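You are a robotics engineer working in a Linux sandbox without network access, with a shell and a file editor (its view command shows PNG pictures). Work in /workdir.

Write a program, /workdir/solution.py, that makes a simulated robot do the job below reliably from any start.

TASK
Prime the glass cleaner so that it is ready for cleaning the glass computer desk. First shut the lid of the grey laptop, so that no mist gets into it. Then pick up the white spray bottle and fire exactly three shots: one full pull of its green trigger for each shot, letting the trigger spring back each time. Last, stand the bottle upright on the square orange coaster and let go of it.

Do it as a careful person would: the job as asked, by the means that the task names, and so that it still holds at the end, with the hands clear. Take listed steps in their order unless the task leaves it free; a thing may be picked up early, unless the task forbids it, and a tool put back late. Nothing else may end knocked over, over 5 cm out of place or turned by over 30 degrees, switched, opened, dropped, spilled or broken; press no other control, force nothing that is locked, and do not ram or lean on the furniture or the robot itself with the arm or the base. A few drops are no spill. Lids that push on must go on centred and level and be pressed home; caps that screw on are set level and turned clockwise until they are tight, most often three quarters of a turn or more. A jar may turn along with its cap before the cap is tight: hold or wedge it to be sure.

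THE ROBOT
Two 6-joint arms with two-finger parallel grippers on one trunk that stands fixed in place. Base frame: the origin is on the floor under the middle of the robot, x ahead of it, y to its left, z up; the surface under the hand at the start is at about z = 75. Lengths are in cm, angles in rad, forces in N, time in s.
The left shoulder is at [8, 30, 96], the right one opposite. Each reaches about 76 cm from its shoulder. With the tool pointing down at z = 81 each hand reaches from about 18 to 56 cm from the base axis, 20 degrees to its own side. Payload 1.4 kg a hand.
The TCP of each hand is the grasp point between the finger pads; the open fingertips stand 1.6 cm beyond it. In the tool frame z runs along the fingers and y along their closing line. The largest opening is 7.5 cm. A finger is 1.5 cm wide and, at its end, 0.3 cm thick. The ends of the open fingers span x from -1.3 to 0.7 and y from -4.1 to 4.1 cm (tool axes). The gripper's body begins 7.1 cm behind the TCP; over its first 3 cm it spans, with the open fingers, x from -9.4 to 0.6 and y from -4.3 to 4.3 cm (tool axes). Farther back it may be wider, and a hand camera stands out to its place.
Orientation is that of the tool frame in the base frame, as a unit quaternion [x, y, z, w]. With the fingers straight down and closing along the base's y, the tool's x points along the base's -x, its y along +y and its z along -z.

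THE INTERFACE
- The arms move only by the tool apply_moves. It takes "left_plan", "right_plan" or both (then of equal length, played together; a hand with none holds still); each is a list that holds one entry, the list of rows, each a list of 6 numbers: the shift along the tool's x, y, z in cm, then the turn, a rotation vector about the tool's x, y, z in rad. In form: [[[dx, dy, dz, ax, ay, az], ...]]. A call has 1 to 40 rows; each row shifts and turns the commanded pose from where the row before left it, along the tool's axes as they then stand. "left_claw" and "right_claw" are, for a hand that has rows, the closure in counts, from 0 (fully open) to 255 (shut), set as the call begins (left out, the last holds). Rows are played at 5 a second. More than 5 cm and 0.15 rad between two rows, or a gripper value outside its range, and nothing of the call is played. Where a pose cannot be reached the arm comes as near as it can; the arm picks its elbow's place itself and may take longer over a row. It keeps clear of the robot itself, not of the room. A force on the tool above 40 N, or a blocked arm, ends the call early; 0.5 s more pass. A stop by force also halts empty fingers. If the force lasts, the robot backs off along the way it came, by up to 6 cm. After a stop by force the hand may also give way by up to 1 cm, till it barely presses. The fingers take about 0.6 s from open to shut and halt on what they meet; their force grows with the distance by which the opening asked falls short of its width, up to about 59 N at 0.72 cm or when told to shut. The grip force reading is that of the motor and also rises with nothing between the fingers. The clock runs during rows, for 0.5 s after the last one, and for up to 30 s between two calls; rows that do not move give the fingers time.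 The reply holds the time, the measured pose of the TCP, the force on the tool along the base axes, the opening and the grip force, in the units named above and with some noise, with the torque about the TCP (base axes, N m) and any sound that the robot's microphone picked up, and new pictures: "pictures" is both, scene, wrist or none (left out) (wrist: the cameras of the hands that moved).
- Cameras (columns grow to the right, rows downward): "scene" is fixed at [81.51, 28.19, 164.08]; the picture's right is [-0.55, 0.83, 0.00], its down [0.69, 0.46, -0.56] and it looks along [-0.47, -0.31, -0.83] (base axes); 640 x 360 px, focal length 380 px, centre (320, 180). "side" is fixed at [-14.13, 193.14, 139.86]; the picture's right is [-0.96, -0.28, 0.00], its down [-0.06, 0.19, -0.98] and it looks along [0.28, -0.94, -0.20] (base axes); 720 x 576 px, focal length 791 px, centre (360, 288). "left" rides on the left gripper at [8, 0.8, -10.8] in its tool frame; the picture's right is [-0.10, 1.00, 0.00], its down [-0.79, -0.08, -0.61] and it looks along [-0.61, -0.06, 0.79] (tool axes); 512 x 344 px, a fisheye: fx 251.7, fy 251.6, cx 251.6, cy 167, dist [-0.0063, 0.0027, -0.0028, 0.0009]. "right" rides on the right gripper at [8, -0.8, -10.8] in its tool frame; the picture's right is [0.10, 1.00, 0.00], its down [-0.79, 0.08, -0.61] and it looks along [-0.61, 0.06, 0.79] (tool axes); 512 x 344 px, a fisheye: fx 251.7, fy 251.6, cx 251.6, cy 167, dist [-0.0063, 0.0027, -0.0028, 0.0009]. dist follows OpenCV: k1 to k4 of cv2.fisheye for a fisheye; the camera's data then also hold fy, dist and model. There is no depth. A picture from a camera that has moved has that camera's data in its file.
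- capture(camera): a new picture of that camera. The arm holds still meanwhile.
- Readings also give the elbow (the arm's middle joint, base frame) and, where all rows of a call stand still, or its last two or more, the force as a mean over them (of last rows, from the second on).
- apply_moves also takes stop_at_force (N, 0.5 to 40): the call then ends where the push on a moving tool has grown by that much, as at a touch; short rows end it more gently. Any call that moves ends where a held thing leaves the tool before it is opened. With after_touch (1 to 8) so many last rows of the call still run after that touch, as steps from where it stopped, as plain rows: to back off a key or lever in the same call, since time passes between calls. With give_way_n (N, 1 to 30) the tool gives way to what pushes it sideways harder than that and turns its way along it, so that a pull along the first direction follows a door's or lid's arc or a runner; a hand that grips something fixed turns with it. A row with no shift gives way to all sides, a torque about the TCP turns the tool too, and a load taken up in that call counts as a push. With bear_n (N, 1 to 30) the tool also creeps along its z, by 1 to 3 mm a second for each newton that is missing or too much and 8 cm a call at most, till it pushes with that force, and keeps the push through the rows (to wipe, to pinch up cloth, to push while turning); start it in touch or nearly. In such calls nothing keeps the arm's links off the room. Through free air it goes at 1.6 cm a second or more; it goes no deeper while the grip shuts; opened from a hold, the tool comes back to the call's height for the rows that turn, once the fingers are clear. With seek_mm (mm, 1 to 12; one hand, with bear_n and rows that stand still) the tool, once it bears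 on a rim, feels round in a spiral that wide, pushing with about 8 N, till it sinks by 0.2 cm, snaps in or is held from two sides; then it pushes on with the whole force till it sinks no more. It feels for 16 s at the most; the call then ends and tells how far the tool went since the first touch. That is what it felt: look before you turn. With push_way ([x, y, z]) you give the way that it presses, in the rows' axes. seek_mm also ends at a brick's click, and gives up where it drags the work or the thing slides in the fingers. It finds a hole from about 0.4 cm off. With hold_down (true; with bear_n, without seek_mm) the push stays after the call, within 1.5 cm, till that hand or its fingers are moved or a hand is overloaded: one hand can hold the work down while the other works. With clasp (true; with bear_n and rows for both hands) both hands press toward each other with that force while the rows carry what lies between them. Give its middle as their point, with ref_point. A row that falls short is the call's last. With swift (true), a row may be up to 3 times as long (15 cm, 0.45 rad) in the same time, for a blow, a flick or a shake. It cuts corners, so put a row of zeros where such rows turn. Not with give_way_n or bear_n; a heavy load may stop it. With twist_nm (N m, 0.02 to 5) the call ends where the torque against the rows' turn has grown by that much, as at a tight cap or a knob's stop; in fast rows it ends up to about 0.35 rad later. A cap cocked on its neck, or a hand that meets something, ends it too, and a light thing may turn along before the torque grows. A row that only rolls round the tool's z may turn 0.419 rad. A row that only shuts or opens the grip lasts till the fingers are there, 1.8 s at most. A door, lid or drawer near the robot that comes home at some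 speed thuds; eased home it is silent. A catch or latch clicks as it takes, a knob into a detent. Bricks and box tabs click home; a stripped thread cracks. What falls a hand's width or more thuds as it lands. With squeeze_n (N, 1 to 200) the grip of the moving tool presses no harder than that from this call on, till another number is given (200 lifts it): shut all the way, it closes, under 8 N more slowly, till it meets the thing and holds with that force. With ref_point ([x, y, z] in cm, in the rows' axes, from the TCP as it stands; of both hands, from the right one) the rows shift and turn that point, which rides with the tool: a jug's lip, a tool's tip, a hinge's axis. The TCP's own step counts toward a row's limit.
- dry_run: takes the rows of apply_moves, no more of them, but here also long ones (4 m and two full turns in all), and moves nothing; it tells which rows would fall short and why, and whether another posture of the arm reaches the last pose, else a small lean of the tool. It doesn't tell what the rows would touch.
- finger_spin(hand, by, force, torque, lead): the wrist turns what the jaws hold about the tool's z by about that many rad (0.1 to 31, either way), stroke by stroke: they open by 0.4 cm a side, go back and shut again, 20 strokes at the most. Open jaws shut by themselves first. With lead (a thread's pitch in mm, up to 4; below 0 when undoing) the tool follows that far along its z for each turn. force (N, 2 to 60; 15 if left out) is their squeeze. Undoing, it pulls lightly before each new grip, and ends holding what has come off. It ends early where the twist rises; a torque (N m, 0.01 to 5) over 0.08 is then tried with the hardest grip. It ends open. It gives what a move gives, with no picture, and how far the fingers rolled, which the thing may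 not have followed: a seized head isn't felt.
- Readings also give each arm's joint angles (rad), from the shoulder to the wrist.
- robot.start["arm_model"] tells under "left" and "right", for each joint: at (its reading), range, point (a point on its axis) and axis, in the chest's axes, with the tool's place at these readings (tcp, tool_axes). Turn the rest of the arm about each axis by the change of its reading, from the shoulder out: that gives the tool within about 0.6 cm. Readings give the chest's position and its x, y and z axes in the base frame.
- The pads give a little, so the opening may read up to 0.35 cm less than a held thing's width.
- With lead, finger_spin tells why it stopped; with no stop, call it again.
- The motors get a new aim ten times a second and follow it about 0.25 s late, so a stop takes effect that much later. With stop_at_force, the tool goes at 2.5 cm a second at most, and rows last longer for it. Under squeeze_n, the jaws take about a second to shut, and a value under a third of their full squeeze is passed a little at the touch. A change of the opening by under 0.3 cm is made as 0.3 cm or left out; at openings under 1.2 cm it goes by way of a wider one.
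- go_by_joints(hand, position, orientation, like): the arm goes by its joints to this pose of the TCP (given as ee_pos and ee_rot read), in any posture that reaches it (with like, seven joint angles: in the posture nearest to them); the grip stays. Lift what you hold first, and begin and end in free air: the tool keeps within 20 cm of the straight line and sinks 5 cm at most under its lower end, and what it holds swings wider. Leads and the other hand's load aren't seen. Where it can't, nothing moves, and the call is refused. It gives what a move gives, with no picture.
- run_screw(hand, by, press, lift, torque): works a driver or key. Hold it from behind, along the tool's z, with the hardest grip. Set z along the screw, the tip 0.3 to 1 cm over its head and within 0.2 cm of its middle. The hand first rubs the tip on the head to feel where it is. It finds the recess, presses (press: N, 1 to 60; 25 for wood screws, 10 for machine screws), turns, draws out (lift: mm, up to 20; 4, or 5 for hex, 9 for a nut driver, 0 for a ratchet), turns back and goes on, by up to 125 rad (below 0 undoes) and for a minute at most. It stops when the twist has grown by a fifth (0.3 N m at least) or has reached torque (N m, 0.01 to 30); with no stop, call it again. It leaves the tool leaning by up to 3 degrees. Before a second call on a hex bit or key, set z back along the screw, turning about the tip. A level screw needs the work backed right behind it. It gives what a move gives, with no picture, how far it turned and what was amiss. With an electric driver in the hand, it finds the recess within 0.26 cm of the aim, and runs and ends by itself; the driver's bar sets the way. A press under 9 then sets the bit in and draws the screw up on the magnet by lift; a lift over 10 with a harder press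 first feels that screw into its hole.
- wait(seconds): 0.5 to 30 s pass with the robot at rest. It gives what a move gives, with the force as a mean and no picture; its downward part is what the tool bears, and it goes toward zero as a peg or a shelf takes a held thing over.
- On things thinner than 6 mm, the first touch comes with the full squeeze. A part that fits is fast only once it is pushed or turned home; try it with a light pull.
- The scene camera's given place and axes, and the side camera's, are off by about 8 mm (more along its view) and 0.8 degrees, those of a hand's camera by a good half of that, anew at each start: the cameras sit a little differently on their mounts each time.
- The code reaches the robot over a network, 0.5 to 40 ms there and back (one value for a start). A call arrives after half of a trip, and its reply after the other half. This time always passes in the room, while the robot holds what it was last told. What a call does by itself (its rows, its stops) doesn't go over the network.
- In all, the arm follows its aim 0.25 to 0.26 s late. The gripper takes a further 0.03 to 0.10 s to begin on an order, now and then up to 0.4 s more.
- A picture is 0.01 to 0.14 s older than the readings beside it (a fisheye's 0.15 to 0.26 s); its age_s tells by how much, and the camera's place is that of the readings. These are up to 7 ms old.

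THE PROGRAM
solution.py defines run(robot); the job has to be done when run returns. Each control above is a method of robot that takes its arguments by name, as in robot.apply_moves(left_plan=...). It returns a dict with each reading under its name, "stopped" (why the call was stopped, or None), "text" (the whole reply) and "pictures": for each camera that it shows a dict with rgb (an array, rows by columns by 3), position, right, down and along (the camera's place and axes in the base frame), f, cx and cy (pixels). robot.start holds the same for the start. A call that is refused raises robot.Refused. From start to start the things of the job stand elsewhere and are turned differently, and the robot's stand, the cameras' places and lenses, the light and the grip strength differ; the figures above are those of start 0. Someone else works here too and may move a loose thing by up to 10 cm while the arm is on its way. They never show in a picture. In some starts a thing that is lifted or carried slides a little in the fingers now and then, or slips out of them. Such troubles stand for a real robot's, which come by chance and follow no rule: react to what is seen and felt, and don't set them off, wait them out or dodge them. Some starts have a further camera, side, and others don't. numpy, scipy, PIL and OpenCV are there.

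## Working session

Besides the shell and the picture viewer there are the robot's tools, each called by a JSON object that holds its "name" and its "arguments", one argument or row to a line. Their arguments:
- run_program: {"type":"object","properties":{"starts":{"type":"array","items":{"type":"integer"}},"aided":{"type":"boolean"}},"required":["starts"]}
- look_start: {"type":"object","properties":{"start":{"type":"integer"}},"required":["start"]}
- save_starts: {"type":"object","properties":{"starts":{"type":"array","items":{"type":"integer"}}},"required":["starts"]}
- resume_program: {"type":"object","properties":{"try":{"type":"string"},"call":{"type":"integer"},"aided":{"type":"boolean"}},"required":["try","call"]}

Start 0 reads:
clock: 0.0
left_ee_pos: [39.69, 30.34, 88.56]
left_ee_rot: [0.0, 1.0, 0.004, 0.0]
left_ft_force: [-0.2, 0.6, 0.3]
left_moment: [0.01, -0.03, 0.02]
left_finger_gap: 7.5
left_grip_force: 0.1
left_joint angles: [-0.005, 0.466, 0.0, 1.627, 1.049, 1.578, -0.005]
left_elbow: [19.9, 30.1, 119.59]
right_ee_pos: [39.75, -30.29, 88.46]
right_ee_rot: [0.0, 1.0, -0.003, 0.001]
right_ft_force: [-0.8, -0.3, 0.4]
right_moment: [-0.03, -0.01, -0.01]
right_finger_gap: 7.5
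right_grip_force: 0.0
right_joint angles: [-0.005, 0.466, 0.0, 1.628, 1.044, 1.576, -0.005]
right_elbow: [19.89, -30.1, 119.61]
chest position: [0.01, -0.0, 95.99]
chest axes: [[1.0, 0.0, 0.0], [0.0, 1.0, 0.0], [0.0, 0.0, 1.0]]
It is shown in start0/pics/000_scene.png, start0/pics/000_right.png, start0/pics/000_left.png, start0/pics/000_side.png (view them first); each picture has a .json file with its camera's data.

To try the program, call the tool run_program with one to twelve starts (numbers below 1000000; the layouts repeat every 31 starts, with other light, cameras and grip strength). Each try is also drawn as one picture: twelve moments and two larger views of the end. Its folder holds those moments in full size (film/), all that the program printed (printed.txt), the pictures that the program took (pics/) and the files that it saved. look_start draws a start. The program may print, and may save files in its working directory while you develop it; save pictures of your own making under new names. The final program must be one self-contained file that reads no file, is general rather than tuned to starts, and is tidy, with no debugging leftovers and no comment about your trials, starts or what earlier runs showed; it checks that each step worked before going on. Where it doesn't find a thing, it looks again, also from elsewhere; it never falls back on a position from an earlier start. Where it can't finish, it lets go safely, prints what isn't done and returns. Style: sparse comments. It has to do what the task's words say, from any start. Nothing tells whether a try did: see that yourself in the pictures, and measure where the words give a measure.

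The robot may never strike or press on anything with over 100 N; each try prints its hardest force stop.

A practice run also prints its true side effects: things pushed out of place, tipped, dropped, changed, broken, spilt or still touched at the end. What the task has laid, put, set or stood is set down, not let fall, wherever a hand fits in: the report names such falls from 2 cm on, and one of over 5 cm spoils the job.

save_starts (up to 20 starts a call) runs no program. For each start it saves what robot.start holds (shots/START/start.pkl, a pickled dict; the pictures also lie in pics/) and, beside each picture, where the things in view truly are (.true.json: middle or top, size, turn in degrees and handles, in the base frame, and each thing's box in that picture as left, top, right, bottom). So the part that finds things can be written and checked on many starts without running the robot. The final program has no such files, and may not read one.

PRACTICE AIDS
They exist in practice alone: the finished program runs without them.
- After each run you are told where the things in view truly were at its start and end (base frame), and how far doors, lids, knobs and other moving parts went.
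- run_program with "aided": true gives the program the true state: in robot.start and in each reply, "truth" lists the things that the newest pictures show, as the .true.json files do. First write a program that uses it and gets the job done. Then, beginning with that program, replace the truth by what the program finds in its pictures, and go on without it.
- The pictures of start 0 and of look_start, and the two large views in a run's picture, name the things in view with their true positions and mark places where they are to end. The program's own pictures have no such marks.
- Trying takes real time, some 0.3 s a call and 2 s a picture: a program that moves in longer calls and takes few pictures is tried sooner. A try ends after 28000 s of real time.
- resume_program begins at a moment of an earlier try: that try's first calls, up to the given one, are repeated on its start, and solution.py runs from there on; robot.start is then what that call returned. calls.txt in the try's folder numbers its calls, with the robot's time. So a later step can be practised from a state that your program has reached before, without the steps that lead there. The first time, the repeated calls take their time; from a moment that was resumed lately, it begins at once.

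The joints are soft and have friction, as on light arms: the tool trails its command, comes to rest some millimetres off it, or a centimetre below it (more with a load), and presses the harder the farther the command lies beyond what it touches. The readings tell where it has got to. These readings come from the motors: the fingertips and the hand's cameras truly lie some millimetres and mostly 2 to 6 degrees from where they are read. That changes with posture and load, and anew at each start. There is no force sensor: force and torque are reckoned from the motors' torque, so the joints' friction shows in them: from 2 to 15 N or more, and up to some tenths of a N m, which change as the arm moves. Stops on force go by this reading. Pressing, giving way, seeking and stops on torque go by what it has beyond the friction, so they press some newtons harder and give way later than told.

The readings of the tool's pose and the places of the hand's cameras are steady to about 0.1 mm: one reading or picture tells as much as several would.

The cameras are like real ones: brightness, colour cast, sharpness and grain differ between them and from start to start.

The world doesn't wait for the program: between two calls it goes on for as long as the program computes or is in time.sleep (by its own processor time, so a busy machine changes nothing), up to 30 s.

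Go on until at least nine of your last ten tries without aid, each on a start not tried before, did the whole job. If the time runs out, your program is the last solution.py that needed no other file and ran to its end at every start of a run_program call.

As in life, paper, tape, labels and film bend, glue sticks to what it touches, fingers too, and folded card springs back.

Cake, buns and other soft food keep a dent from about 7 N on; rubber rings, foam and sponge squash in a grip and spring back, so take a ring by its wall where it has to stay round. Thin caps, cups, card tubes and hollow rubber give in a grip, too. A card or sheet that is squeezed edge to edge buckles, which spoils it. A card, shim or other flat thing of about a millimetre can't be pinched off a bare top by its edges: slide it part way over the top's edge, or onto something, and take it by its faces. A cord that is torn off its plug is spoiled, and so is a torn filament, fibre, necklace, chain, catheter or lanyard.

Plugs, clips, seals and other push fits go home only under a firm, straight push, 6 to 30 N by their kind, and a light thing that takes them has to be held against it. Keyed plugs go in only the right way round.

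```bash
cd /workdir; ls -laR . | head -50; cat start0/pics/*.json; nproc; free -g; python3 -c "import numpy, scipy, cv2, PIL; print(numpy.__version__, scipy.__version__, cv2.__version__, PIL.__version__)"
```

```text
.:
total 16
drwxr-xr-x  4 agent agent 4096 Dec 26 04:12 .
drwxr-xr-x 22 root  root  4096 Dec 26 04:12 ..
drwxr-xr-x  2 agent agent 4096 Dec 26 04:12 pics
drwxr-xr-x  3 agent agent 4096 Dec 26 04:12 start0

./pics:
total 8
drwxr-xr-x 2 agent agent 4096 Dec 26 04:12 .
drwxr-xr-x 4 agent agent 4096 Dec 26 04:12 ..

./start0:
total 12
drwxr-xr-x 3 agent agent 4096 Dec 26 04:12 .
drwxr-xr-x 4 agent agent 4096 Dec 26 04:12 ..
drwxr-xr-x 2 agent agent 4096 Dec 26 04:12 pics

./start0/pics:
total 1516
drwxr-xr-x 2 agent agent   4096 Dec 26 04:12 .
drwxr-xr-x 3 agent agent   4096 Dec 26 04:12 ..
-rw-r--r-- 1 agent agent    272 Jan  1  1970 000_left.json
-rw-r--r-- 1 agent agent 243218 Jan  1  1970 000_left.png
-rw-r--r-- 1 agent agent    272 Jan  1  1970 000_right.json
-rw-r--r-- 1 agent agent 243030 Jan  1  1970 000_right.png
-rw-r--r-- 1 agent agent    195 Jan  1  1970 000_scene.json
-rw-r--r-- 1 agent agent 391245 Jan  1  1970 000_scene.png
-rw-r--r-- 1 agent agent    198 Jan  1  1970 000_side.json
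-rw-r--r-- 1 agent agent 640674 Jan  1  1970 000_side.png
{"position": [31.64, 31.05, 99.33], "right": [0.0978, 0.9952, 0.0047], "down": [0.7873, -0.0804, 0.6114], "along": [0.6088, -0.056, -0.7913], "f": 251.7, "cx": 251.6, "cy": 167.0, "fy": 251.6, "dist": [-0.0063, 0.0027, -0.0028, 0.0009], "model": "fisheye", "age_s": 0.202}{"position": [31.84, -31.07, 99.28], "right": [-0.0975, 0.9953, -0.0069], "down": [0.7857, 0.0813, 0.6132], "along": [0.6107, 0.0543, -0.79], "f": 251.7, "cx": 251.6, "cy": 167.0, "fy": 251.6, "dist": [-0.0063, 0.0027, -0.0028, 0.0009], "model": "fisheye", "age_s": 0.209}{"position": [81.51, 28.19, 164.08], "right": [-0.5536, 0.8328, 0.0], "down": [0.6892, 0.4582, -0.5614], "along": [-0.4675, -0.3108, -0.8276], "f": 380.3, "cx": 320.0, "cy": 180.0, "age_s": 0.12}{"position": [-14.13, 193.14, 139.86], "right": [-0.959, -0.2834, 0.0], "down": [-0.0575, 0.1946, -0.9792], "along": [0.2775, -0.9391, -0.2029], "f": 791.3, "cx": 360.0, "cy": 288.0, "age_s": 0.108}2
               total        used        free      shared  buff/cache   available
Mem:               3           0           3           0           0           3
Swap:              0           0           0
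2.3.5 1.16.1 4.12.0 12.3.0
```

View /workdir/start0/pics/000_scene.png

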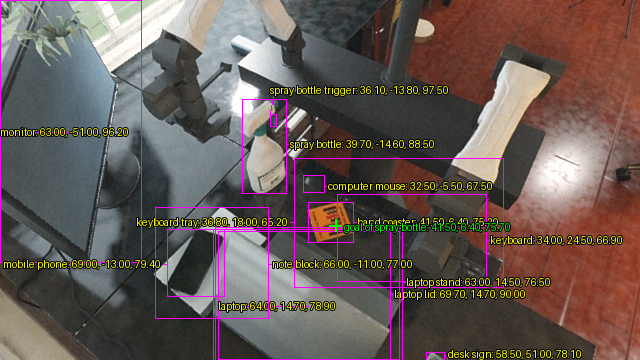

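View /workdir/start0/pics/000_side.png

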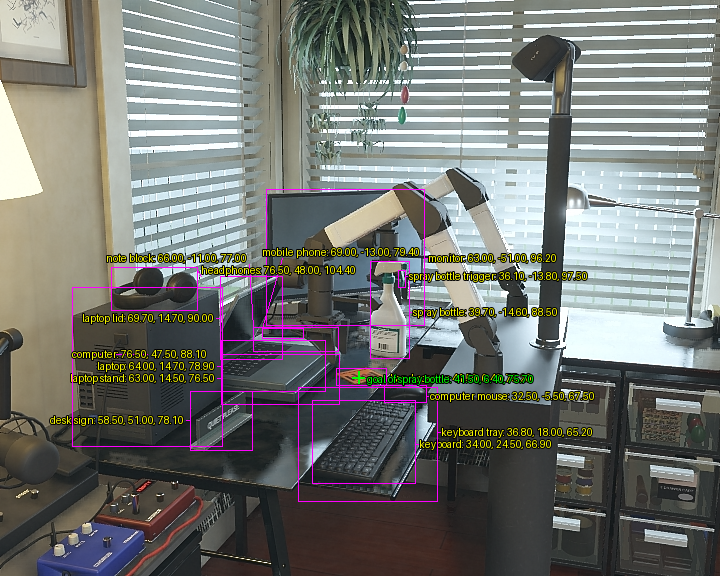

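View /workdir/start0/pics/000_left.png

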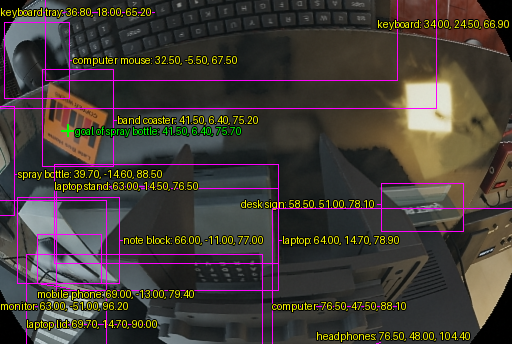

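View /workdir/start0/pics/000_right.png

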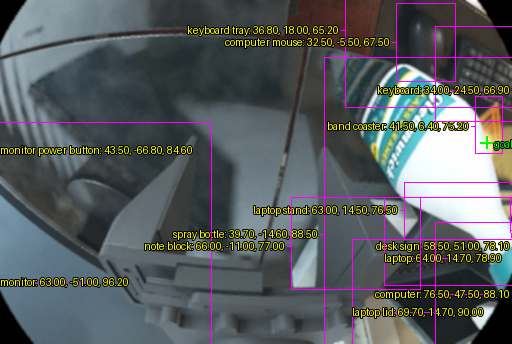

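{"name": "save_starts", "arguments": {
  "starts": [0,1,2,3,4,5,6,7,8,9,10,11,12,13,14,15,16,17,18,19]
}}

```text
shots/0: start.pkl, pics/000_scene.true.json, pics/000_right.true.json, pics/000_left.true.json, pics/000_side.true.json
shots/1: start.pkl, pics/000_scene.true.json, pics/000_right.true.json, pics/000_left.true.json, pics/000_side.true.json
shots/2: start.pkl, pics/000_scene.true.json, pics/000_right.true.json, pics/000_left.true.json, pics/000_side.true.json
shots/3: start.pkl, pics/000_scene.true.json, pics/000_right.true.json, pics/000_left.true.json, pics/000_side.true.json
shots/4: start.pkl, pics/000_scene.true.json, pics/000_right.true.json, pics/000_left.true.json, pics/000_side.true.json
shots/5: start.pkl, pics/000_scene.true.json, pics/000_right.true.json, pics/000_left.true.json, pics/000_side.true.json
shots/6: start.pkl, pics/000_scene.true.json, pics/000_right.true.json, pics/000_left.true.json, pics/000_side.true.json
shots/7: start.pkl, pics/000_scene.true.json, pics/000_right.true.json, pics/000_left.true.json, pics/000_side.true.json
shots/8: start.pkl, pics/000_scene.true.json, pics/000_right.true.json, pics/000_left.true.json, pics/000_side.true.json
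shots/9: start.pkl, pics/000_scene.true.json, pics/000_right.true.json, pics/000_left.true.json, pics/000_side.true.json
shots/10: start.pkl, pics/000_scene.true.json, pics/000_right.true.json, pics/000_left.true.json, pics/000_side.true.json
shots/11: start.pkl, pics/000_scene.true.json, pics/000_right.true.json, pics/000_left.true.json, pics/000_side.true.json
shots/12: start.pkl, pics/000_scene.true.json, pics/000_right.true.json, pics/000_left.true.json, pics/000_side.true.json
shots/13: start.pkl, pics/000_scene.true.json, pics/000_right.true.json, pics/000_left.true.json, pics/000_side.true.json
shots/14: start.pkl, pics/000_scene.true.json, pics/000_right.true.json, pics/000_left.true.json, pics/000_side.true.json
shots/15: start.pkl, pics/000_scene.true.json, pics/000_right.true.json, pics/000_left.true.json, pics/000_side.true.json
shots/16: start.pkl, pics/000_scene.true.json, pics/000_right.true.json, pics/000_left.true.json, pics/000_side.true.json
shots/17: start.pkl, pics/000_scene.true.json, pics/000_right.true.json, pics/000_left.true.json, pics/000_side.true.json
shots/18: start.pkl, pics/000_scene.true.json, pics/000_right.true.json, pics/000_left.true.json, pics/000_side.true.json
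shots/19: start.pkl, pics/000_scene.true.json, pics/000_right.true.json, pics/000_left.true.json, pics/000_side.true.json
```

```bash
cd /workdir; ls shots/0 shots/0/pics shots/1/pics shots/2/pics; cat shots/0/pics/000_scene.true.json; echo; cat shots/0/pics/000_side.true.json; python3 -c "
import pickle
s=pickle.load(open('shots/0/start.pkl','rb'))
for k,v in s.items():
    if k=='pictures':
        for c,p in v.items(): print(c,{a:(b.shape if hasattr(b,'shape') else b) for a,b in p.items()})
    else: print(k,':',v)
"
```

```text
shots/0:
pics
start.pkl

shots/0/pics:
000_left.json
000_left.png
000_left.true.json
000_right.json
000_right.png
000_right.true.json
000_scene.json
000_scene.png
000_scene.true.json
000_side.json
000_side.png
000_side.true.json

shots/1/pics:
000_left.json
000_left.png
000_left.true.json
000_right.json
000_right.png
000_right.true.json
000_scene.json
000_scene.png
000_scene.true.json
000_side.json
000_side.png
000_side.true.json

shots/2/pics:
000_left.json
000_left.png
000_left.true.json
000_right.json
000_right.png
000_right.true.json
000_scene.json
000_scene.png
000_scene.true.json
000_side.json
000_side.png
000_side.true.json
{"time_s": 0.0, "things": [{"name": "laptop lid", "centre": [69.7, 14.7, 90.0], "handles": [[63.9, 14.7, 100.2]], "moves": "turns", "axis": [0.0, 1.0, 0.0], "pivot": [75.3, 14.7, 80.2], "now": 60.0, "shut_open": [0.0, 115.0], "box": [213, 229, 390, 360]}, {"name": "spray bottle", "centre": [39.7, -14.6, 88.5], "size": [11.1, 5.8, 27.0], "yaw": -11.0, "tilt": 0, "foot_top_z": [75.0, 102.0], "box": [242, 99, 286, 193]}, {"name": "spray bottle trigger", "centre": [36.1, -13.8, 97.5], "handles": [[35.4, -13.7, 97.0]], "moves": "turns", "axis": [-0.2, -0.98, 0.0], "pivot": [36.5, -13.9, 99.8], "now": -0.0, "shut_open":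 [0.0, 20.0], "box": [270, 114, 276, 126]}, {"name": "band coaster", "centre": [41.5, 6.4, 75.2], "size": [9.5, 9.5, 0.4], "yaw": -130.0, "tilt": 0, "foot_top_z": [75.0, 75.4], "box": [308, 202, 353, 242]}, {"name": "keyboard", "centre": [34.0, 24.5, 66.9], "size": [44.0, 13.5, 2.6], "yaw": -89.0, "tilt": 0, "foot_top_z": [65.6, 68.2], "box": [337, 194, 486, 281]}, {"name": "keyboard tray", "centre": [36.8, 18.0, 65.2], "handles": [[21.7, 18.0, 65.0]], "moves": "slides", "axis": [-1.0, 0.0, 0.0], "now": 21.0, "shut_open": [0.0, 24.0], "box": [294, 158, 503, 287]}, {"name": "desk sign", "centre": [58.5, 51.0, 78.1], "size": [20.0, 3.6, 6.2], "yaw": -94.0, "tilt": 0, "foot_top_z": [75.0, 81.2], "box": [426, 352, 444, 360]}, {"name": "laptop", "centre": [64.0, 14.7, 78.9], "size": [32.5, 23.5, 1.8], "yaw": -90.0, "tilt": 0, "foot_top_z": [78.0, 79.8], "box": [218, 231, 399, 359]}, {"name": "laptop stand", "centre": [63.0, 14.5, 76.5], "size": [33.0, 26.0, 3.0], "yaw": -90.0, "tilt": 0, "foot_top_z": [75.0, 78.0], "box": [215, 227, 402, 360]}, {"name": "monitor", "centre": [63.0, -51.0, 96.2], "size": [56.0, 14.4, 42.5], "yaw": -137.0, "tilt": 0, "foot_top_z": [75.0, 117.5], "box": [0, 0, 141, 262]}, {"name": "computer mouse", "centre": [32.5, -5.5, 67.5], "size": [6.3, 11.2, 3.8], "yaw": -70.0, "tilt": 0, "foot_top_z": [65.6, 69.4], "box": [303, 175, 324, 192]}, {"name": "note block", "centre": [66.0, -11.0, 77.0], "size": [15.0, 22.0, 4.0], "yaw": -93.0, "tilt": 0, "foot_top_z": [75.0, 79.0], "box": [155, 207, 268, 318]}, {"name": "mobile phone", "centre": [69.0, -13.0, 79.4], "size": [7.3, 15.2, 0.9], "yaw": -75.0, "tilt": 0, "foot_top_z": [79.0, 79.9], "box": [167, 229, 224, 296]}, {"name": "monitor power button", "centre": [43.5, -66.8, 84.6], "handles": [[43.4, -66.6,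 84.6]], "moves": "slides", "axis": [0.68, -0.73, 0.0], "now": -0.0, "shut_open": [0.0, 0.2]}, {"name": "computer", "centre": [76.5, 47.5, 88.1], "size": [17.0, 31.0, 26.2], "yaw": 0.0, "tilt": 0, "foot_top_z": [75.0, 101.2]}, {"name": "headphones", "centre": [76.5, 48.0, 104.4], "size": [14.5, 16.1, 6.5], "yaw": -20.0, "tilt": 0, "foot_top_z": [101.2, 107.7], "handles": [[79.1, 55.0, 102.7]]}]}
{"time_s": 0.0, "things": [{"name": "laptop lid", "centre": [69.7, 14.7, 90.0], "handles": [[63.9, 14.7, 100.2]], "moves": "turns", "axis": [0.0, 1.0, 0.0], "pivot": [75.3, 14.7, 80.2], "now": 60.0, "shut_open": [0.0, 115.0], "box": [220, 276, 282, 359]}, {"name": "spray bottle", "centre": [39.7, -14.6, 88.5], "size": [11.1, 5.8, 27.0], "yaw": -11.0, "tilt": 0, "foot_top_z": [75.0, 102.0], "box": [370, 261, 409, 358]}, {"name": "spray bottle trigger", "centre": [36.1, -13.8, 97.5], "handles": [[35.4, -13.7, 97.0]], "moves": "turns", "axis": [-0.2, -0.98, 0.0], "pivot": [36.5, -13.9, 99.8], "now": -0.0, "shut_open": [0.0, 20.0], "box": [398, 270, 405, 287]}, {"name": "band coaster", "centre": [41.5, 6.4, 75.2], "size": [9.5, 9.5, 0.4], "yaw": -130.0, "tilt": 0, "foot_top_z": [75.0, 75.4], "box": [336, 368, 386, 385]}, {"name": "keyboard", "centre": [34.0, 24.5, 66.9], "size": [44.0, 13.5, 2.6], "yaw": -89.0, "tilt": 0, "foot_top_z": [65.6, 68.2], "box": [312, 400, 415, 483]}, {"name": "keyboard tray", "centre": [36.8, 18.0, 65.2], "handles": [[21.7, 18.0, 65.0]], "moves": "slides", "axis": [-1.0, 0.0, 0.0], "now": 21.0, "shut_open": [0.0, 24.0], "box": [298, 387, 437, 501]}, {"name": "desk sign", "centre": [58.5, 51.0, 78.1], "size": [20.0, 3.6, 6.2], "yaw": -94.0, "tilt": 0, "foot_top_z": [75.0, 81.2], "box": [190, 391, 252, 450]}, {"name": "laptop", "centre": [64.0, 14.7, 78.9],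 "size": [32.5, 23.5, 1.8], "yaw": -90.0, "tilt": 0, "foot_top_z": [78.0, 79.8], "box": [221, 340, 325, 391]}, {"name": "laptop stand", "centre": [63.0, 14.5, 76.5], "size": [33.0, 26.0, 3.0], "yaw": -90.0, "tilt": 0, "foot_top_z": [75.0, 78.0], "box": [221, 354, 339, 404]}, {"name": "monitor", "centre": [63.0, -51.0, 96.2], "size": [56.0, 14.4, 42.5], "yaw": -137.0, "tilt": 0, "foot_top_z": [75.0, 117.5], "box": [266, 189, 424, 325]}, {"name": "computer mouse", "centre": [32.5, -5.5, 67.5], "size": [6.3, 11.2, 3.8], "yaw": -70.0, "tilt": 0, "foot_top_z": [65.6, 69.4], "box": [384, 385, 426, 402]}, {"name": "note block", "centre": [66.0, -11.0, 77.0], "size": [15.0, 22.0, 4.0], "yaw": -93.0, "tilt": 0, "foot_top_z": [75.0, 79.0], "box": [253, 327, 338, 351]}, {"name": "mobile phone", "centre": [69.0, -13.0, 79.4], "size": [7.3, 15.2, 0.9], "yaw": -75.0, "tilt": 0, "foot_top_z": [79.0, 79.9], "box": [262, 328, 303, 338]}, {"name": "monitor power button", "centre": [43.5, -66.8, 84.6], "handles": [[43.4, -66.6, 84.6]], "moves": "slides", "axis": [0.68, -0.73, 0.0], "now": -0.0, "shut_open": [0.0, 0.2]}, {"name": "computer", "centre": [76.5, 47.5, 88.1], "size": [17.0, 31.0, 26.2], "yaw": 0.0, "tilt": 0, "foot_top_z": [75.0, 101.2], "box": [72, 287, 222, 446]}, {"name": "headphones", "centre": [76.5, 48.0, 104.4], "size": [14.5, 16.1, 6.5], "yaw": -20.0, "tilt": 0, "foot_top_z": [101.2, 107.7], "handles": [[79.1, 55.0, 102.7]], "box": [111, 267, 197, 310]}]}stopped : None
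text : clock: 0.0
left_ee_pos: [39.69, 30.34, 88.56]
left_ee_rot: [0.0, 1.0, 0.004, 0.0]
left_ft_force: [-0.2, 0.6, 0.3]
left_moment: [0.01, -0.03, 0.02]
left_finger_gap: 7.5
left_grip_force: 0.1
left_joint angles: [-0.005, 0.466, 0.0, 1.627, 1.049, 1.578, -0.005]
left_elbow: [19.9, 30.1, 119.59]
right_ee_pos: [39.75, -30.29, 88.46]
right_ee_rot: [0.0, 1.0, -0.003, 0.001]
right_ft_force: [-0.8, -0.3, 0.4]
right_moment: [-0.03, -0.01, -0.01]
right_finger_gap: 7.5
right_grip_force: 0.0
right_joint angles: [-0.005, 0.466, 0.0, 1.628, 1.044, 1.576, -0.005]
right_elbow: [19.89, -30.1, 119.61]
chest position: [0.01, -0.0, 95.99]
chest axes: [[1.0, 0.0, 0.0], [0.0, 1.0, 0.0], [0.0, 0.0, 1.0]]
clock : 0.0
left_ee_pos : [39.69, 30.34, 88.56]
left_ee_rot : [0.0, 1.0, 0.004, 0.0]
left_ft_force : [-0.2, 0.6, 0.3]
left_moment : [0.01, -0.03, 0.02]
left_finger_gap : 7.5
left_grip_force : 0.1
left_joint angles : [-0.005, 0.466, 0.0, 1.627, 1.049, 1.578, -0.005]
left_elbow : [19.9, 30.1, 119.59]
right_ee_pos : [39.75, -30.29, 88.46]
right_ee_rot : [0.0, 1.0, -0.003, 0.001]
right_ft_force : [-0.8, -0.3, 0.4]
right_moment : [-0.03, -0.01, -0.01]
right_finger_gap : 7.5
right_grip_force : 0.0
right_joint angles : [-0.005, 0.466, 0.0, 1.628, 1.044, 1.576, -0.005]
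right_elbow : [19.89, -30.1, 119.61]
chest position : [0.01, -0.0, 95.99]
chest axes : [[1.0, 0.0, 0.0], [0.0, 1.0, 0.0], [0.0, 0.0, 1.0]]
scene {'position': (3,), 'right': (3,), 'down': (3,), 'along': (3,), 'f': 380.3, 'cx': 320.0, 'cy': 180.0, 'age_s': 0.12, 'rgb': (360, 640, 3)}
right {'position': (3,), 'right': (3,), 'down': (3,), 'along': (3,), 'f': 251.7, 'cx': 251.6, 'cy': 167.0, 'fy': 251.6, 'dist': (4,), 'model': 'fisheye', 'age_s': 0.209, 'rgb': (344, 512, 3)}
left {'position': (3,), 'right': (3,), 'down': (3,), 'along': (3,), 'f': 251.7, 'cx': 251.6, 'cy': 167.0, 'fy': 251.6, 'dist': (4,), 'model': 'fisheye', 'age_s': 0.202, 'rgb': (344, 512, 3)}
side {'position': (3,), 'right': (3,), 'down': (3,), 'along': (3,), 'f': 791.3, 'cx': 360.0, 'cy': 288.0, 'age_s': 0.108, 'rgb': (576, 720, 3)}
arm_model : {'left': {'at': [-0.00524, 0.46565, 0.0, 1.62665, 1.04947, 1.57708, -0.00524], 'range': [[-2.58309, 3.01942], [-1.53589, 2.05949], [0.0, 0.0], [0.03491, 3.05433], [-1.53589, 1.53589], [0.03491, 3.10669], [-2.05949, 2.05949]], 'point': [[6.0, 30.0, -4.09], [8.0, 30.01, 0.0], [8.0, 30.01, 0.0], [19.86, 30.07, 23.59], [44.09, 30.2, 16.58], [48.04, 30.22, 9.18], [44.08, 30.22, 5.65]], 'axis': [[0.0, 0.0, -1.0], [-0.0053, 1.0, 0.0], [0.0, 0.0, 0.0], [-0.0053, 1.0, 0.0], [-0.0053, 1.0, 0.0], [1.0, 0.0053, -0.0002], [0.0003, -0.0063, 1.0]], 'slides': [False, False, False, False, False, False, False], 'tcp': [39.68, 30.31, -7.44], 'tool_axes': [[-1.0, -0.0001, 0.0003], [-0.0001, 1.0, 0.0063], [-0.0003, 0.0063, -1.0]]}, 'right': {'at': [-0.00541, 0.4667, 0.0, 1.62926, 1.04353, 1.57586, -0.00611], 'range': [[-2.58309, 3.01942], [-1.53589, 2.05949], [0.0, 0.0], [0.03491, 3.05433], [-1.53589, 1.53589], [0.03491, 3.10669], [-2.05949, 2.05949]], 'point': [[6.0, -30.0, -4.09], [8.0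, -30.01, 0.0], [8.0, -30.01, 0.0], [19.88, -30.07, 23.58], [44.09, -30.2, 16.48], [48.05, -30.23, 9.09], [44.11, -30.22, 5.55]], 'axis': [[0.0, 0.0, 1.0], [0.0054, 1.0, 0.0], [0.0, 0.0, 0.0], [0.0054, 1.0, 0.0], [0.0054, 1.0, 0.0], [-1.0, 0.0054, -0.0022], [0.0021, -0.0051, -1.0]], 'slides': [False, False, False, False, False, False, False], 'tcp': [39.74, -30.29, -7.55], 'tool_axes': [[-1.0, -0.0007, -0.0021], [-0.0007, 1.0, -0.0051], [0.0021, -0.0051, -1.0]]}}
```

{"name": "save_starts", "arguments": {
  "starts": [20,21,22,23,24,25,26,27,28,29,30]
}}

```text
shots/20: start.pkl, pics/000_scene.true.json, pics/000_right.true.json, pics/000_left.true.json, pics/000_side.true.json
shots/21: start.pkl, pics/000_scene.true.json, pics/000_right.true.json, pics/000_left.true.json, pics/000_side.true.json
shots/22: start.pkl, pics/000_scene.true.json, pics/000_right.true.json, pics/000_left.true.json, pics/000_side.true.json
shots/23: start.pkl, pics/000_scene.true.json, pics/000_right.true.json, pics/000_left.true.json, pics/000_side.true.json
shots/24: start.pkl, pics/000_scene.true.json, pics/000_right.true.json, pics/000_left.true.json, pics/000_side.true.json
shots/25: start.pkl, pics/000_scene.true.json, pics/000_right.true.json, pics/000_left.true.json, pics/000_side.true.json
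shots/26: start.pkl, pics/000_scene.true.json, pics/000_right.true.json, pics/000_left.true.json, pics/000_side.true.json
shots/27: start.pkl, pics/000_scene.true.json, pics/000_right.true.json, pics/000_left.true.json, pics/000_side.true.json
shots/28: start.pkl, pics/000_scene.true.json, pics/000_right.true.json, pics/000_left.true.json, pics/000_side.true.json
shots/29: start.pkl, pics/000_scene.true.json, pics/000_right.true.json, pics/000_left.true.json, pics/000_side.true.json
shots/30: start.pkl, pics/000_scene.true.json, pics/000_right.true.json, pics/000_left.true.json, pics/000_side.true.json
```

```bash
cd /workdir; cat > summ.py <<'E'
import json,pickle,glob,os,sys
import numpy as np
for s in sorted(int(os.path.basename(p)) for p in glob.glob('shots/*')):
    st=pickle.load(open(f'shots/{s}/start.pkl','rb'))
    T={}
    for f in glob.glob(f'shots/{s}/pics/*.true.json'):
        for t in json.load(open(f))['things']: T[t['name']]=t
    g=lambda n,k:T.get(n,{}).get(k)
    print(s,'side' if 'side' in st['pictures'] else '    ','bot',g('spray bottle','centre'),g('spray bottle','yaw'),g('spray bottle','size'),'co',g('band coaster','centre'),g('band coaster','yaw'),'lap',g('laptop','centre'),g('laptop','yaw'),'lid',g('laptop lid','now'),g('laptop lid','handles'),'cam',st['pictures']['scene']['position'],st['pictures']['scene']['f'],st['left_ee_pos'],st['right_ee_pos'], len(T))
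E
python3 summ.py
```

```text
0 side bot [39.7, -14.6, 88.5] -11.0 [11.1, 5.8, 27.0] co [41.5, 6.4, 75.2] -130.0 lap [64.0, 14.7, 78.9] -90.0 lid 60.0 [[63.9, 14.7, 100.2]] cam [ 81.51  28.19 164.08] 380.3 [39.69, 30.34, 88.56] [39.75, -30.29, 88.46] 16
1 side bot [39.0, -4.0, 88.5] -61.0 [11.1, 5.8, 27.0] co [40.0, 14.8, 75.2] 107.0 lap [64.0, 14.7, 78.9] -90.0 lid 60.0 [[63.9, 14.7, 100.2]] cam [ 72.87  44.09 159.73] 429.1 [39.34, 30.06, 89.02] [39.81, -29.97, 88.45] 16
2 side bot [48.7, -4.1, 88.5] 109.0 [11.1, 5.8, 27.0] co [44.7, 14.5, 75.2] -15.0 lap [69.0, 9.7, 78.9] -90.0 lid 60.0 [[68.9, 9.7, 100.2]] cam [ 84.58  42.2  154.59] 464.4 [39.81, 29.74, 88.53] [39.38, -30.21, 88.44] 15
3 side bot [42.7, -16.4, 88.5] -162.0 [11.1, 5.8, 27.0] co [41.4, 8.9, 75.2] -49.0 lap [64.0, 14.7, 78.9] -90.0 lid 60.0 [[63.9, 14.7, 100.2]] cam [ 80.13  54.86 144.42] 471.4 [39.69, 30.11, 88.56] [39.43, -30.28, 88.46] 16
4 side bot [36.7, -17.6, 88.5] -5.0 [11.1, 5.8, 27.0] co [36.5, 4.0, 75.2] -82.0 lap [59.0, 14.7, 78.9] -90.0 lid 60.0 [[58.9, 14.7, 100.2]] cam [ 81.02  74.67 175.88] 494.5 [39.84, 30.11, 88.59] [39.88, -29.72, 88.42] 15
5 side bot [42.2, -26.3, 88.5] -168.0 [11.1, 5.8, 27.0] co [39.1, 5.9, 75.2] -93.0 lap [64.0, 9.7, 78.9] -90.0 lid 60.0 [[63.9, 9.7, 100.2]] cam [ 75.52  33.81 163.19] 398.5 [39.4, 30.32, 89.08] [30.73, -29.97, 88.46] 16
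6 side bot [48.1, -17.6, 88.5] -61.0 [11.1, 5.8, 27.0] co [46.0, 0.3, 75.2] 52.0 lap [69.0, 9.7, 78.9] -90.0 lid 60.0 [[68.9, 9.7, 100.2]] cam [ 86.73  58.75 188.54] 494.5 [39.32, 30.26, 89.0] [39.67, -30.3, 88.42] 15
7 side bot [39.9, -10.6, 88.5] 47.0 [11.1, 5.8, 27.0] co [36.1, 4.5, 75.2] -156.0 lap [59.0, 14.7, 78.9] -90.0 lid 60.0 [[58.9, 14.7, 100.2]] cam [ 85.86 -30.49 156.24] 494.5 [39.78, 29.91, 88.54] [39.71, -30.04, 88.46] 16
8 side bot [44.9, -14.5, 88.5] 99.0 [11.1, 5.8, 27.0] co [41.9, 11.8, 75.2] -26.0 lap [64.0, 14.7, 78.9] -90.0 lid 60.0 [[63.9, 14.7, 100.2]] cam [ 86.49 -52.4  141.61] 494.5 [39.8, 30.09, 88.49] [39.68, -30.18, 88.43] 16
9 side bot [33.8, -8.1, 88.5] 85.0 [11.1, 5.8, 27.0] co [35.8, 8.9, 75.2] -66.0 lap [59.0, 14.7, 78.9] -90.0 lid 60.0 [[58.9, 14.7, 100.2]] cam [ 84.88 -23.26 160.26] 494.5 [39.82, 30.08, 88.63] [39.8, -30.08, 88.5] 16
10 side bot [49.9, -8.5, 88.5] -99.0 [11.1, 5.8, 27.0] co [45.6, 6.3, 75.2] -1.0 lap [69.0, 14.7, 78.9] -90.0 lid 60.0 [[68.9, 14.7, 100.2]] cam [ 62.42  49.74 160.88] 494.5 [39.63, 29.92, 88.5] [39.83, -30.09, 88.44] 15
11 side bot [42.4, -9.1, 88.5] 91.0 [11.1, 5.8, 27.0] co [39.7, 3.4, 75.2] 80.0 lap [64.0, 9.7, 78.9] -90.0 lid 60.0 [[63.9, 9.7, 100.2]] cam [ 89.52 -37.07 150.5 ] 494.5 [39.7, 30.22, 88.51] [39.9, -30.07, 88.43] 16
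12 side bot [52.1, -10.1, 88.5] 41.0 [11.1, 5.8, 27.0] co [44.4, 6.7, 75.2] -174.0 lap [69.0, 14.7, 78.9] -90.0 lid 60.0 [[68.9, 14.7, 100.2]] cam [ 61.8   54.35 157.28] 494.5 [39.8, 30.09, 88.52] [39.75, -30.31, 88.46] 15
13 side bot [52.1, -15.2, 88.5] -177.0 [11.1, 5.8, 27.0] co [45.4, 4.9, 75.2] -157.0 lap [69.0, 14.7, 78.9] -90.0 lid 60.0 [[68.9, 14.7, 100.2]] cam [ 87.64  50.23 147.7 ] 465.5 [39.85, 29.77, 88.7] [39.45, -29.99, 88.53] 15
14 side bot [42.2, -23.3, 88.5] -176.0 [11.1, 5.8, 27.0] co [37.3, -11.1, 75.2] 1.0 lap [59.0, 9.7, 78.9] -90.0 lid 60.0 [[58.9, 9.7, 100.2]] cam [ 81.07 -51.09 140.5 ] 425.2 [39.65, 29.75, 88.57] [30.33, -30.09, 88.41] 16
15 side bot [51.7, -15.2, 88.5] -101.0 [11.1, 5.8, 27.0] co [46.7, 16.4, 75.2] 28.0 lap [69.0, 14.7, 78.9] -90.0 lid 60.0 [[68.9, 14.7, 100.2]] cam [ 92.65  45.69 147.8 ] 446.0 [39.7, 30.23, 88.54] [39.66, -30.24, 88.43] 15
16 side bot [44.9, -17.1, 88.5] -47.0 [11.1, 5.8, 27.0] co [40.6, -1.3, 75.2] 109.0 lap [64.0, 14.7, 78.9] -90.0 lid 60.0 [[63.9, 14.7, 100.2]] cam [ 78.82  48.99 151.81] 448.9 [39.79, 29.72, 88.62] [39.93, -30.09, 88.52] 15
17 side bot [39.7, -13.3, 88.5] -131.0 [11.1, 5.8, 27.0] co [41.7, 6.5, 75.2] -50.0 lap [64.0, 14.7, 78.9] -90.0 lid 60.0 [[63.9, 14.7, 100.2]] cam [ 86.92 -30.52 159.06] 494.5 [39.76, 30.27, 88.63] [39.78, -29.91, 88.5] 16
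18 side bot [39.9, -12.1, 88.5] -58.0 [11.1, 5.8, 27.0] co [42.0, 10.1, 75.2] 167.0 lap [64.0, 14.7, 78.9] -90.0 lid 60.0 [[63.9, 14.7, 100.2]] cam [ 71.54  38.01 164.32] 396.1 [39.7, 30.08, 88.45] [39.89, -29.85, 88.47] 15
19 side bot [44.8, -5.9, 88.5] -107.0 [11.1, 5.8, 27.0] co [45.8, 13.1, 75.2] -113.0 lap [69.0, 9.7, 78.9] -90.0 lid 60.0 [[68.9, 9.7, 100.2]] cam [ 92.66  46.41 144.03] 478.2 [39.79, 29.74, 88.49] [39.7, -30.03, 88.44] 16
20 side bot [36.2, -14.8, 88.5] 77.0 [11.1, 5.8, 27.0] co [36.4, 12.5, 75.2] 65.0 lap [59.0, 14.7, 78.9] -90.0 lid 60.0 [[58.9, 14.7, 100.2]] cam [ 85.48 -49.98 139.72] 494.5 [39.97, 30.12, 88.56] [39.81, -29.79, 88.41] 16
21 side bot [39.9, -0.6, 88.5] 155.0 [11.1, 5.8, 27.0] co [40.1, 10.6, 75.2] 164.0 lap [64.0, 14.7, 78.9] -90.0 lid 60.0 [[63.9, 14.7, 100.2]] cam [ 95.45 -26.24 153.94] 494.5 [39.77, 30.15, 88.61] [39.79, -30.02, 88.57] 16
22 side bot [45.2, -14.3, 88.5] 129.0 [11.1, 5.8, 27.0] co [41.8, 9.7, 75.2] -142.0 lap [64.0, 14.7, 78.9] -90.0 lid 60.0 [[63.9, 14.7, 100.2]] cam [ 80.41  74.62 178.77] 494.5 [39.38, 30.32, 89.11] [39.83, -30.03, 88.43] 16
23 side bot [46.6, -13.7, 88.5] -103.0 [11.1, 5.8, 27.0] co [39.7, 15.1, 75.2] -108.0 lap [64.0, 14.7, 78.9] -90.0 lid 60.0 [[63.9, 14.7, 100.2]] cam [ 42.12 126.56 189.92] 494.5 [39.68, 30.08, 88.65] [39.8, -29.98, 88.58] 15
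24 side bot [34.4, -9.9, 88.5] -174.0 [11.1, 5.8, 27.0] co [35.2, 4.4, 75.2] -141.0 lap [59.0, 14.7, 78.9] -90.0 lid 60.0 [[58.9, 14.7, 100.2]] cam [ 72.48  33.07 164.15] 390.3 [39.84, 29.99, 88.5] [39.64, -30.27, 88.44] 15
25 side bot [47.1, -10.0, 88.5] -60.0 [11.1, 5.8, 27.0] co [40.1, 17.8, 75.2] -101.0 lap [64.0, 14.7, 78.9] -90.0 lid 60.0 [[63.9, 14.7, 100.2]] cam [ 96.35   2.62 159.24] 433.3 [39.33, 29.94, 89.08] [39.84, -29.96, 88.52] 16
26 side bot [41.9, -1.2, 88.5] -131.0 [11.1, 5.8, 27.0] co [42.5, 12.0, 75.2] 175.0 lap [64.0, 14.7, 78.9] -90.0 lid 60.0 [[63.9, 14.7, 100.2]] cam [ 87.85 -32.89 157.38] 494.5 [39.78, 29.76, 88.59] [39.87, -29.86, 88.44] 16
27 side bot [47.5, -15.1, 88.5] 176.0 [11.1, 5.8, 27.0] co [39.9, 10.3, 75.2] -83.0 lap [64.0, 14.7, 78.9] -90.0 lid 60.0 [[63.9, 14.7, 100.2]] cam [ 84.1   45.69 151.01] 444.7 [39.69, 30.18, 88.51] [39.72, -29.97, 88.41] 16
28 side bot [35.5, -2.9, 88.5] -29.0 [11.1, 5.8, 27.0] co [36.3, 10.1, 75.2] 67.0 lap [59.0, 9.7, 78.9] -90.0 lid 60.0 [[58.9, 9.7, 100.2]] cam [ 76.49  47.58 148.59] 494.5 [39.93, 30.06, 88.62] [39.82, -29.77, 88.43] 15
29 side bot [48.4, -18.7, 88.5] -10.0 [11.1, 5.8, 27.0] co [46.2, -2.8, 75.2] -40.0 lap [69.0, 14.7, 78.9] -90.0 lid 60.0 [[68.9, 14.7, 100.2]] cam [ 77.55  39.96 162.5 ] 408.5 [39.71, 30.31, 88.51] [39.75, -30.0, 88.45] 15
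30 side bot [50.7, -18.6, 88.5] 110.0 [11.1, 5.8, 27.0] co [47.8, 19.2, 75.2] 89.0 lap [69.0, 14.7, 78.9] -90.0 lid 60.0 [[68.9, 14.7, 100.2]] cam [ 91.04  49.14 145.74] 448.5 [39.85, 29.87, 88.68] [39.79, -29.96, 88.54] 16
```

```bash
cd /workdir; mkdir -p v; cat > mont.py <<'E'
import sys,cv2,numpy as np
def mont(files,out,cols=3,scale=1.0,labels=None):
    ims=[cv2.imread(f) if isinstance(f,str) else f for f in files]
    h=max(i.shape[0] for i in ims);w=max(i.shape[1] for i in ims)
    rows=(len(ims)+cols-1)//cols
    M=np.zeros((rows*h,cols*w,3),np.uint8)
    for k,i in enumerate(ims):
        i=i.copy()
        cv2.putText(i,str(labels[k] if labels else k),(4,18),0,0.6,(0,255,255),2)
        M[(k//cols)*h:(k//cols)*h+i.shape[0],(k%cols)*w:(k%cols)*w+i.shape[1]]=i
    if scale!=1: M=cv2.resize(M,None,fx=scale,fy=scale,interpolation=cv2.INTER_AREA if scale<1 else cv2.INTER_CUBIC)
    cv2.imwrite(out,M)
E
python3 -c "
from mont import *
for a in range(3):
    r=[s for s in range(a*12,min(31,a*12+12))]
    mont([f'shots/{s}/pics/000_scene.png' for s in r],f'v/scene{a}.png',3,1.0,r)
"
```

```text
(no output)
```

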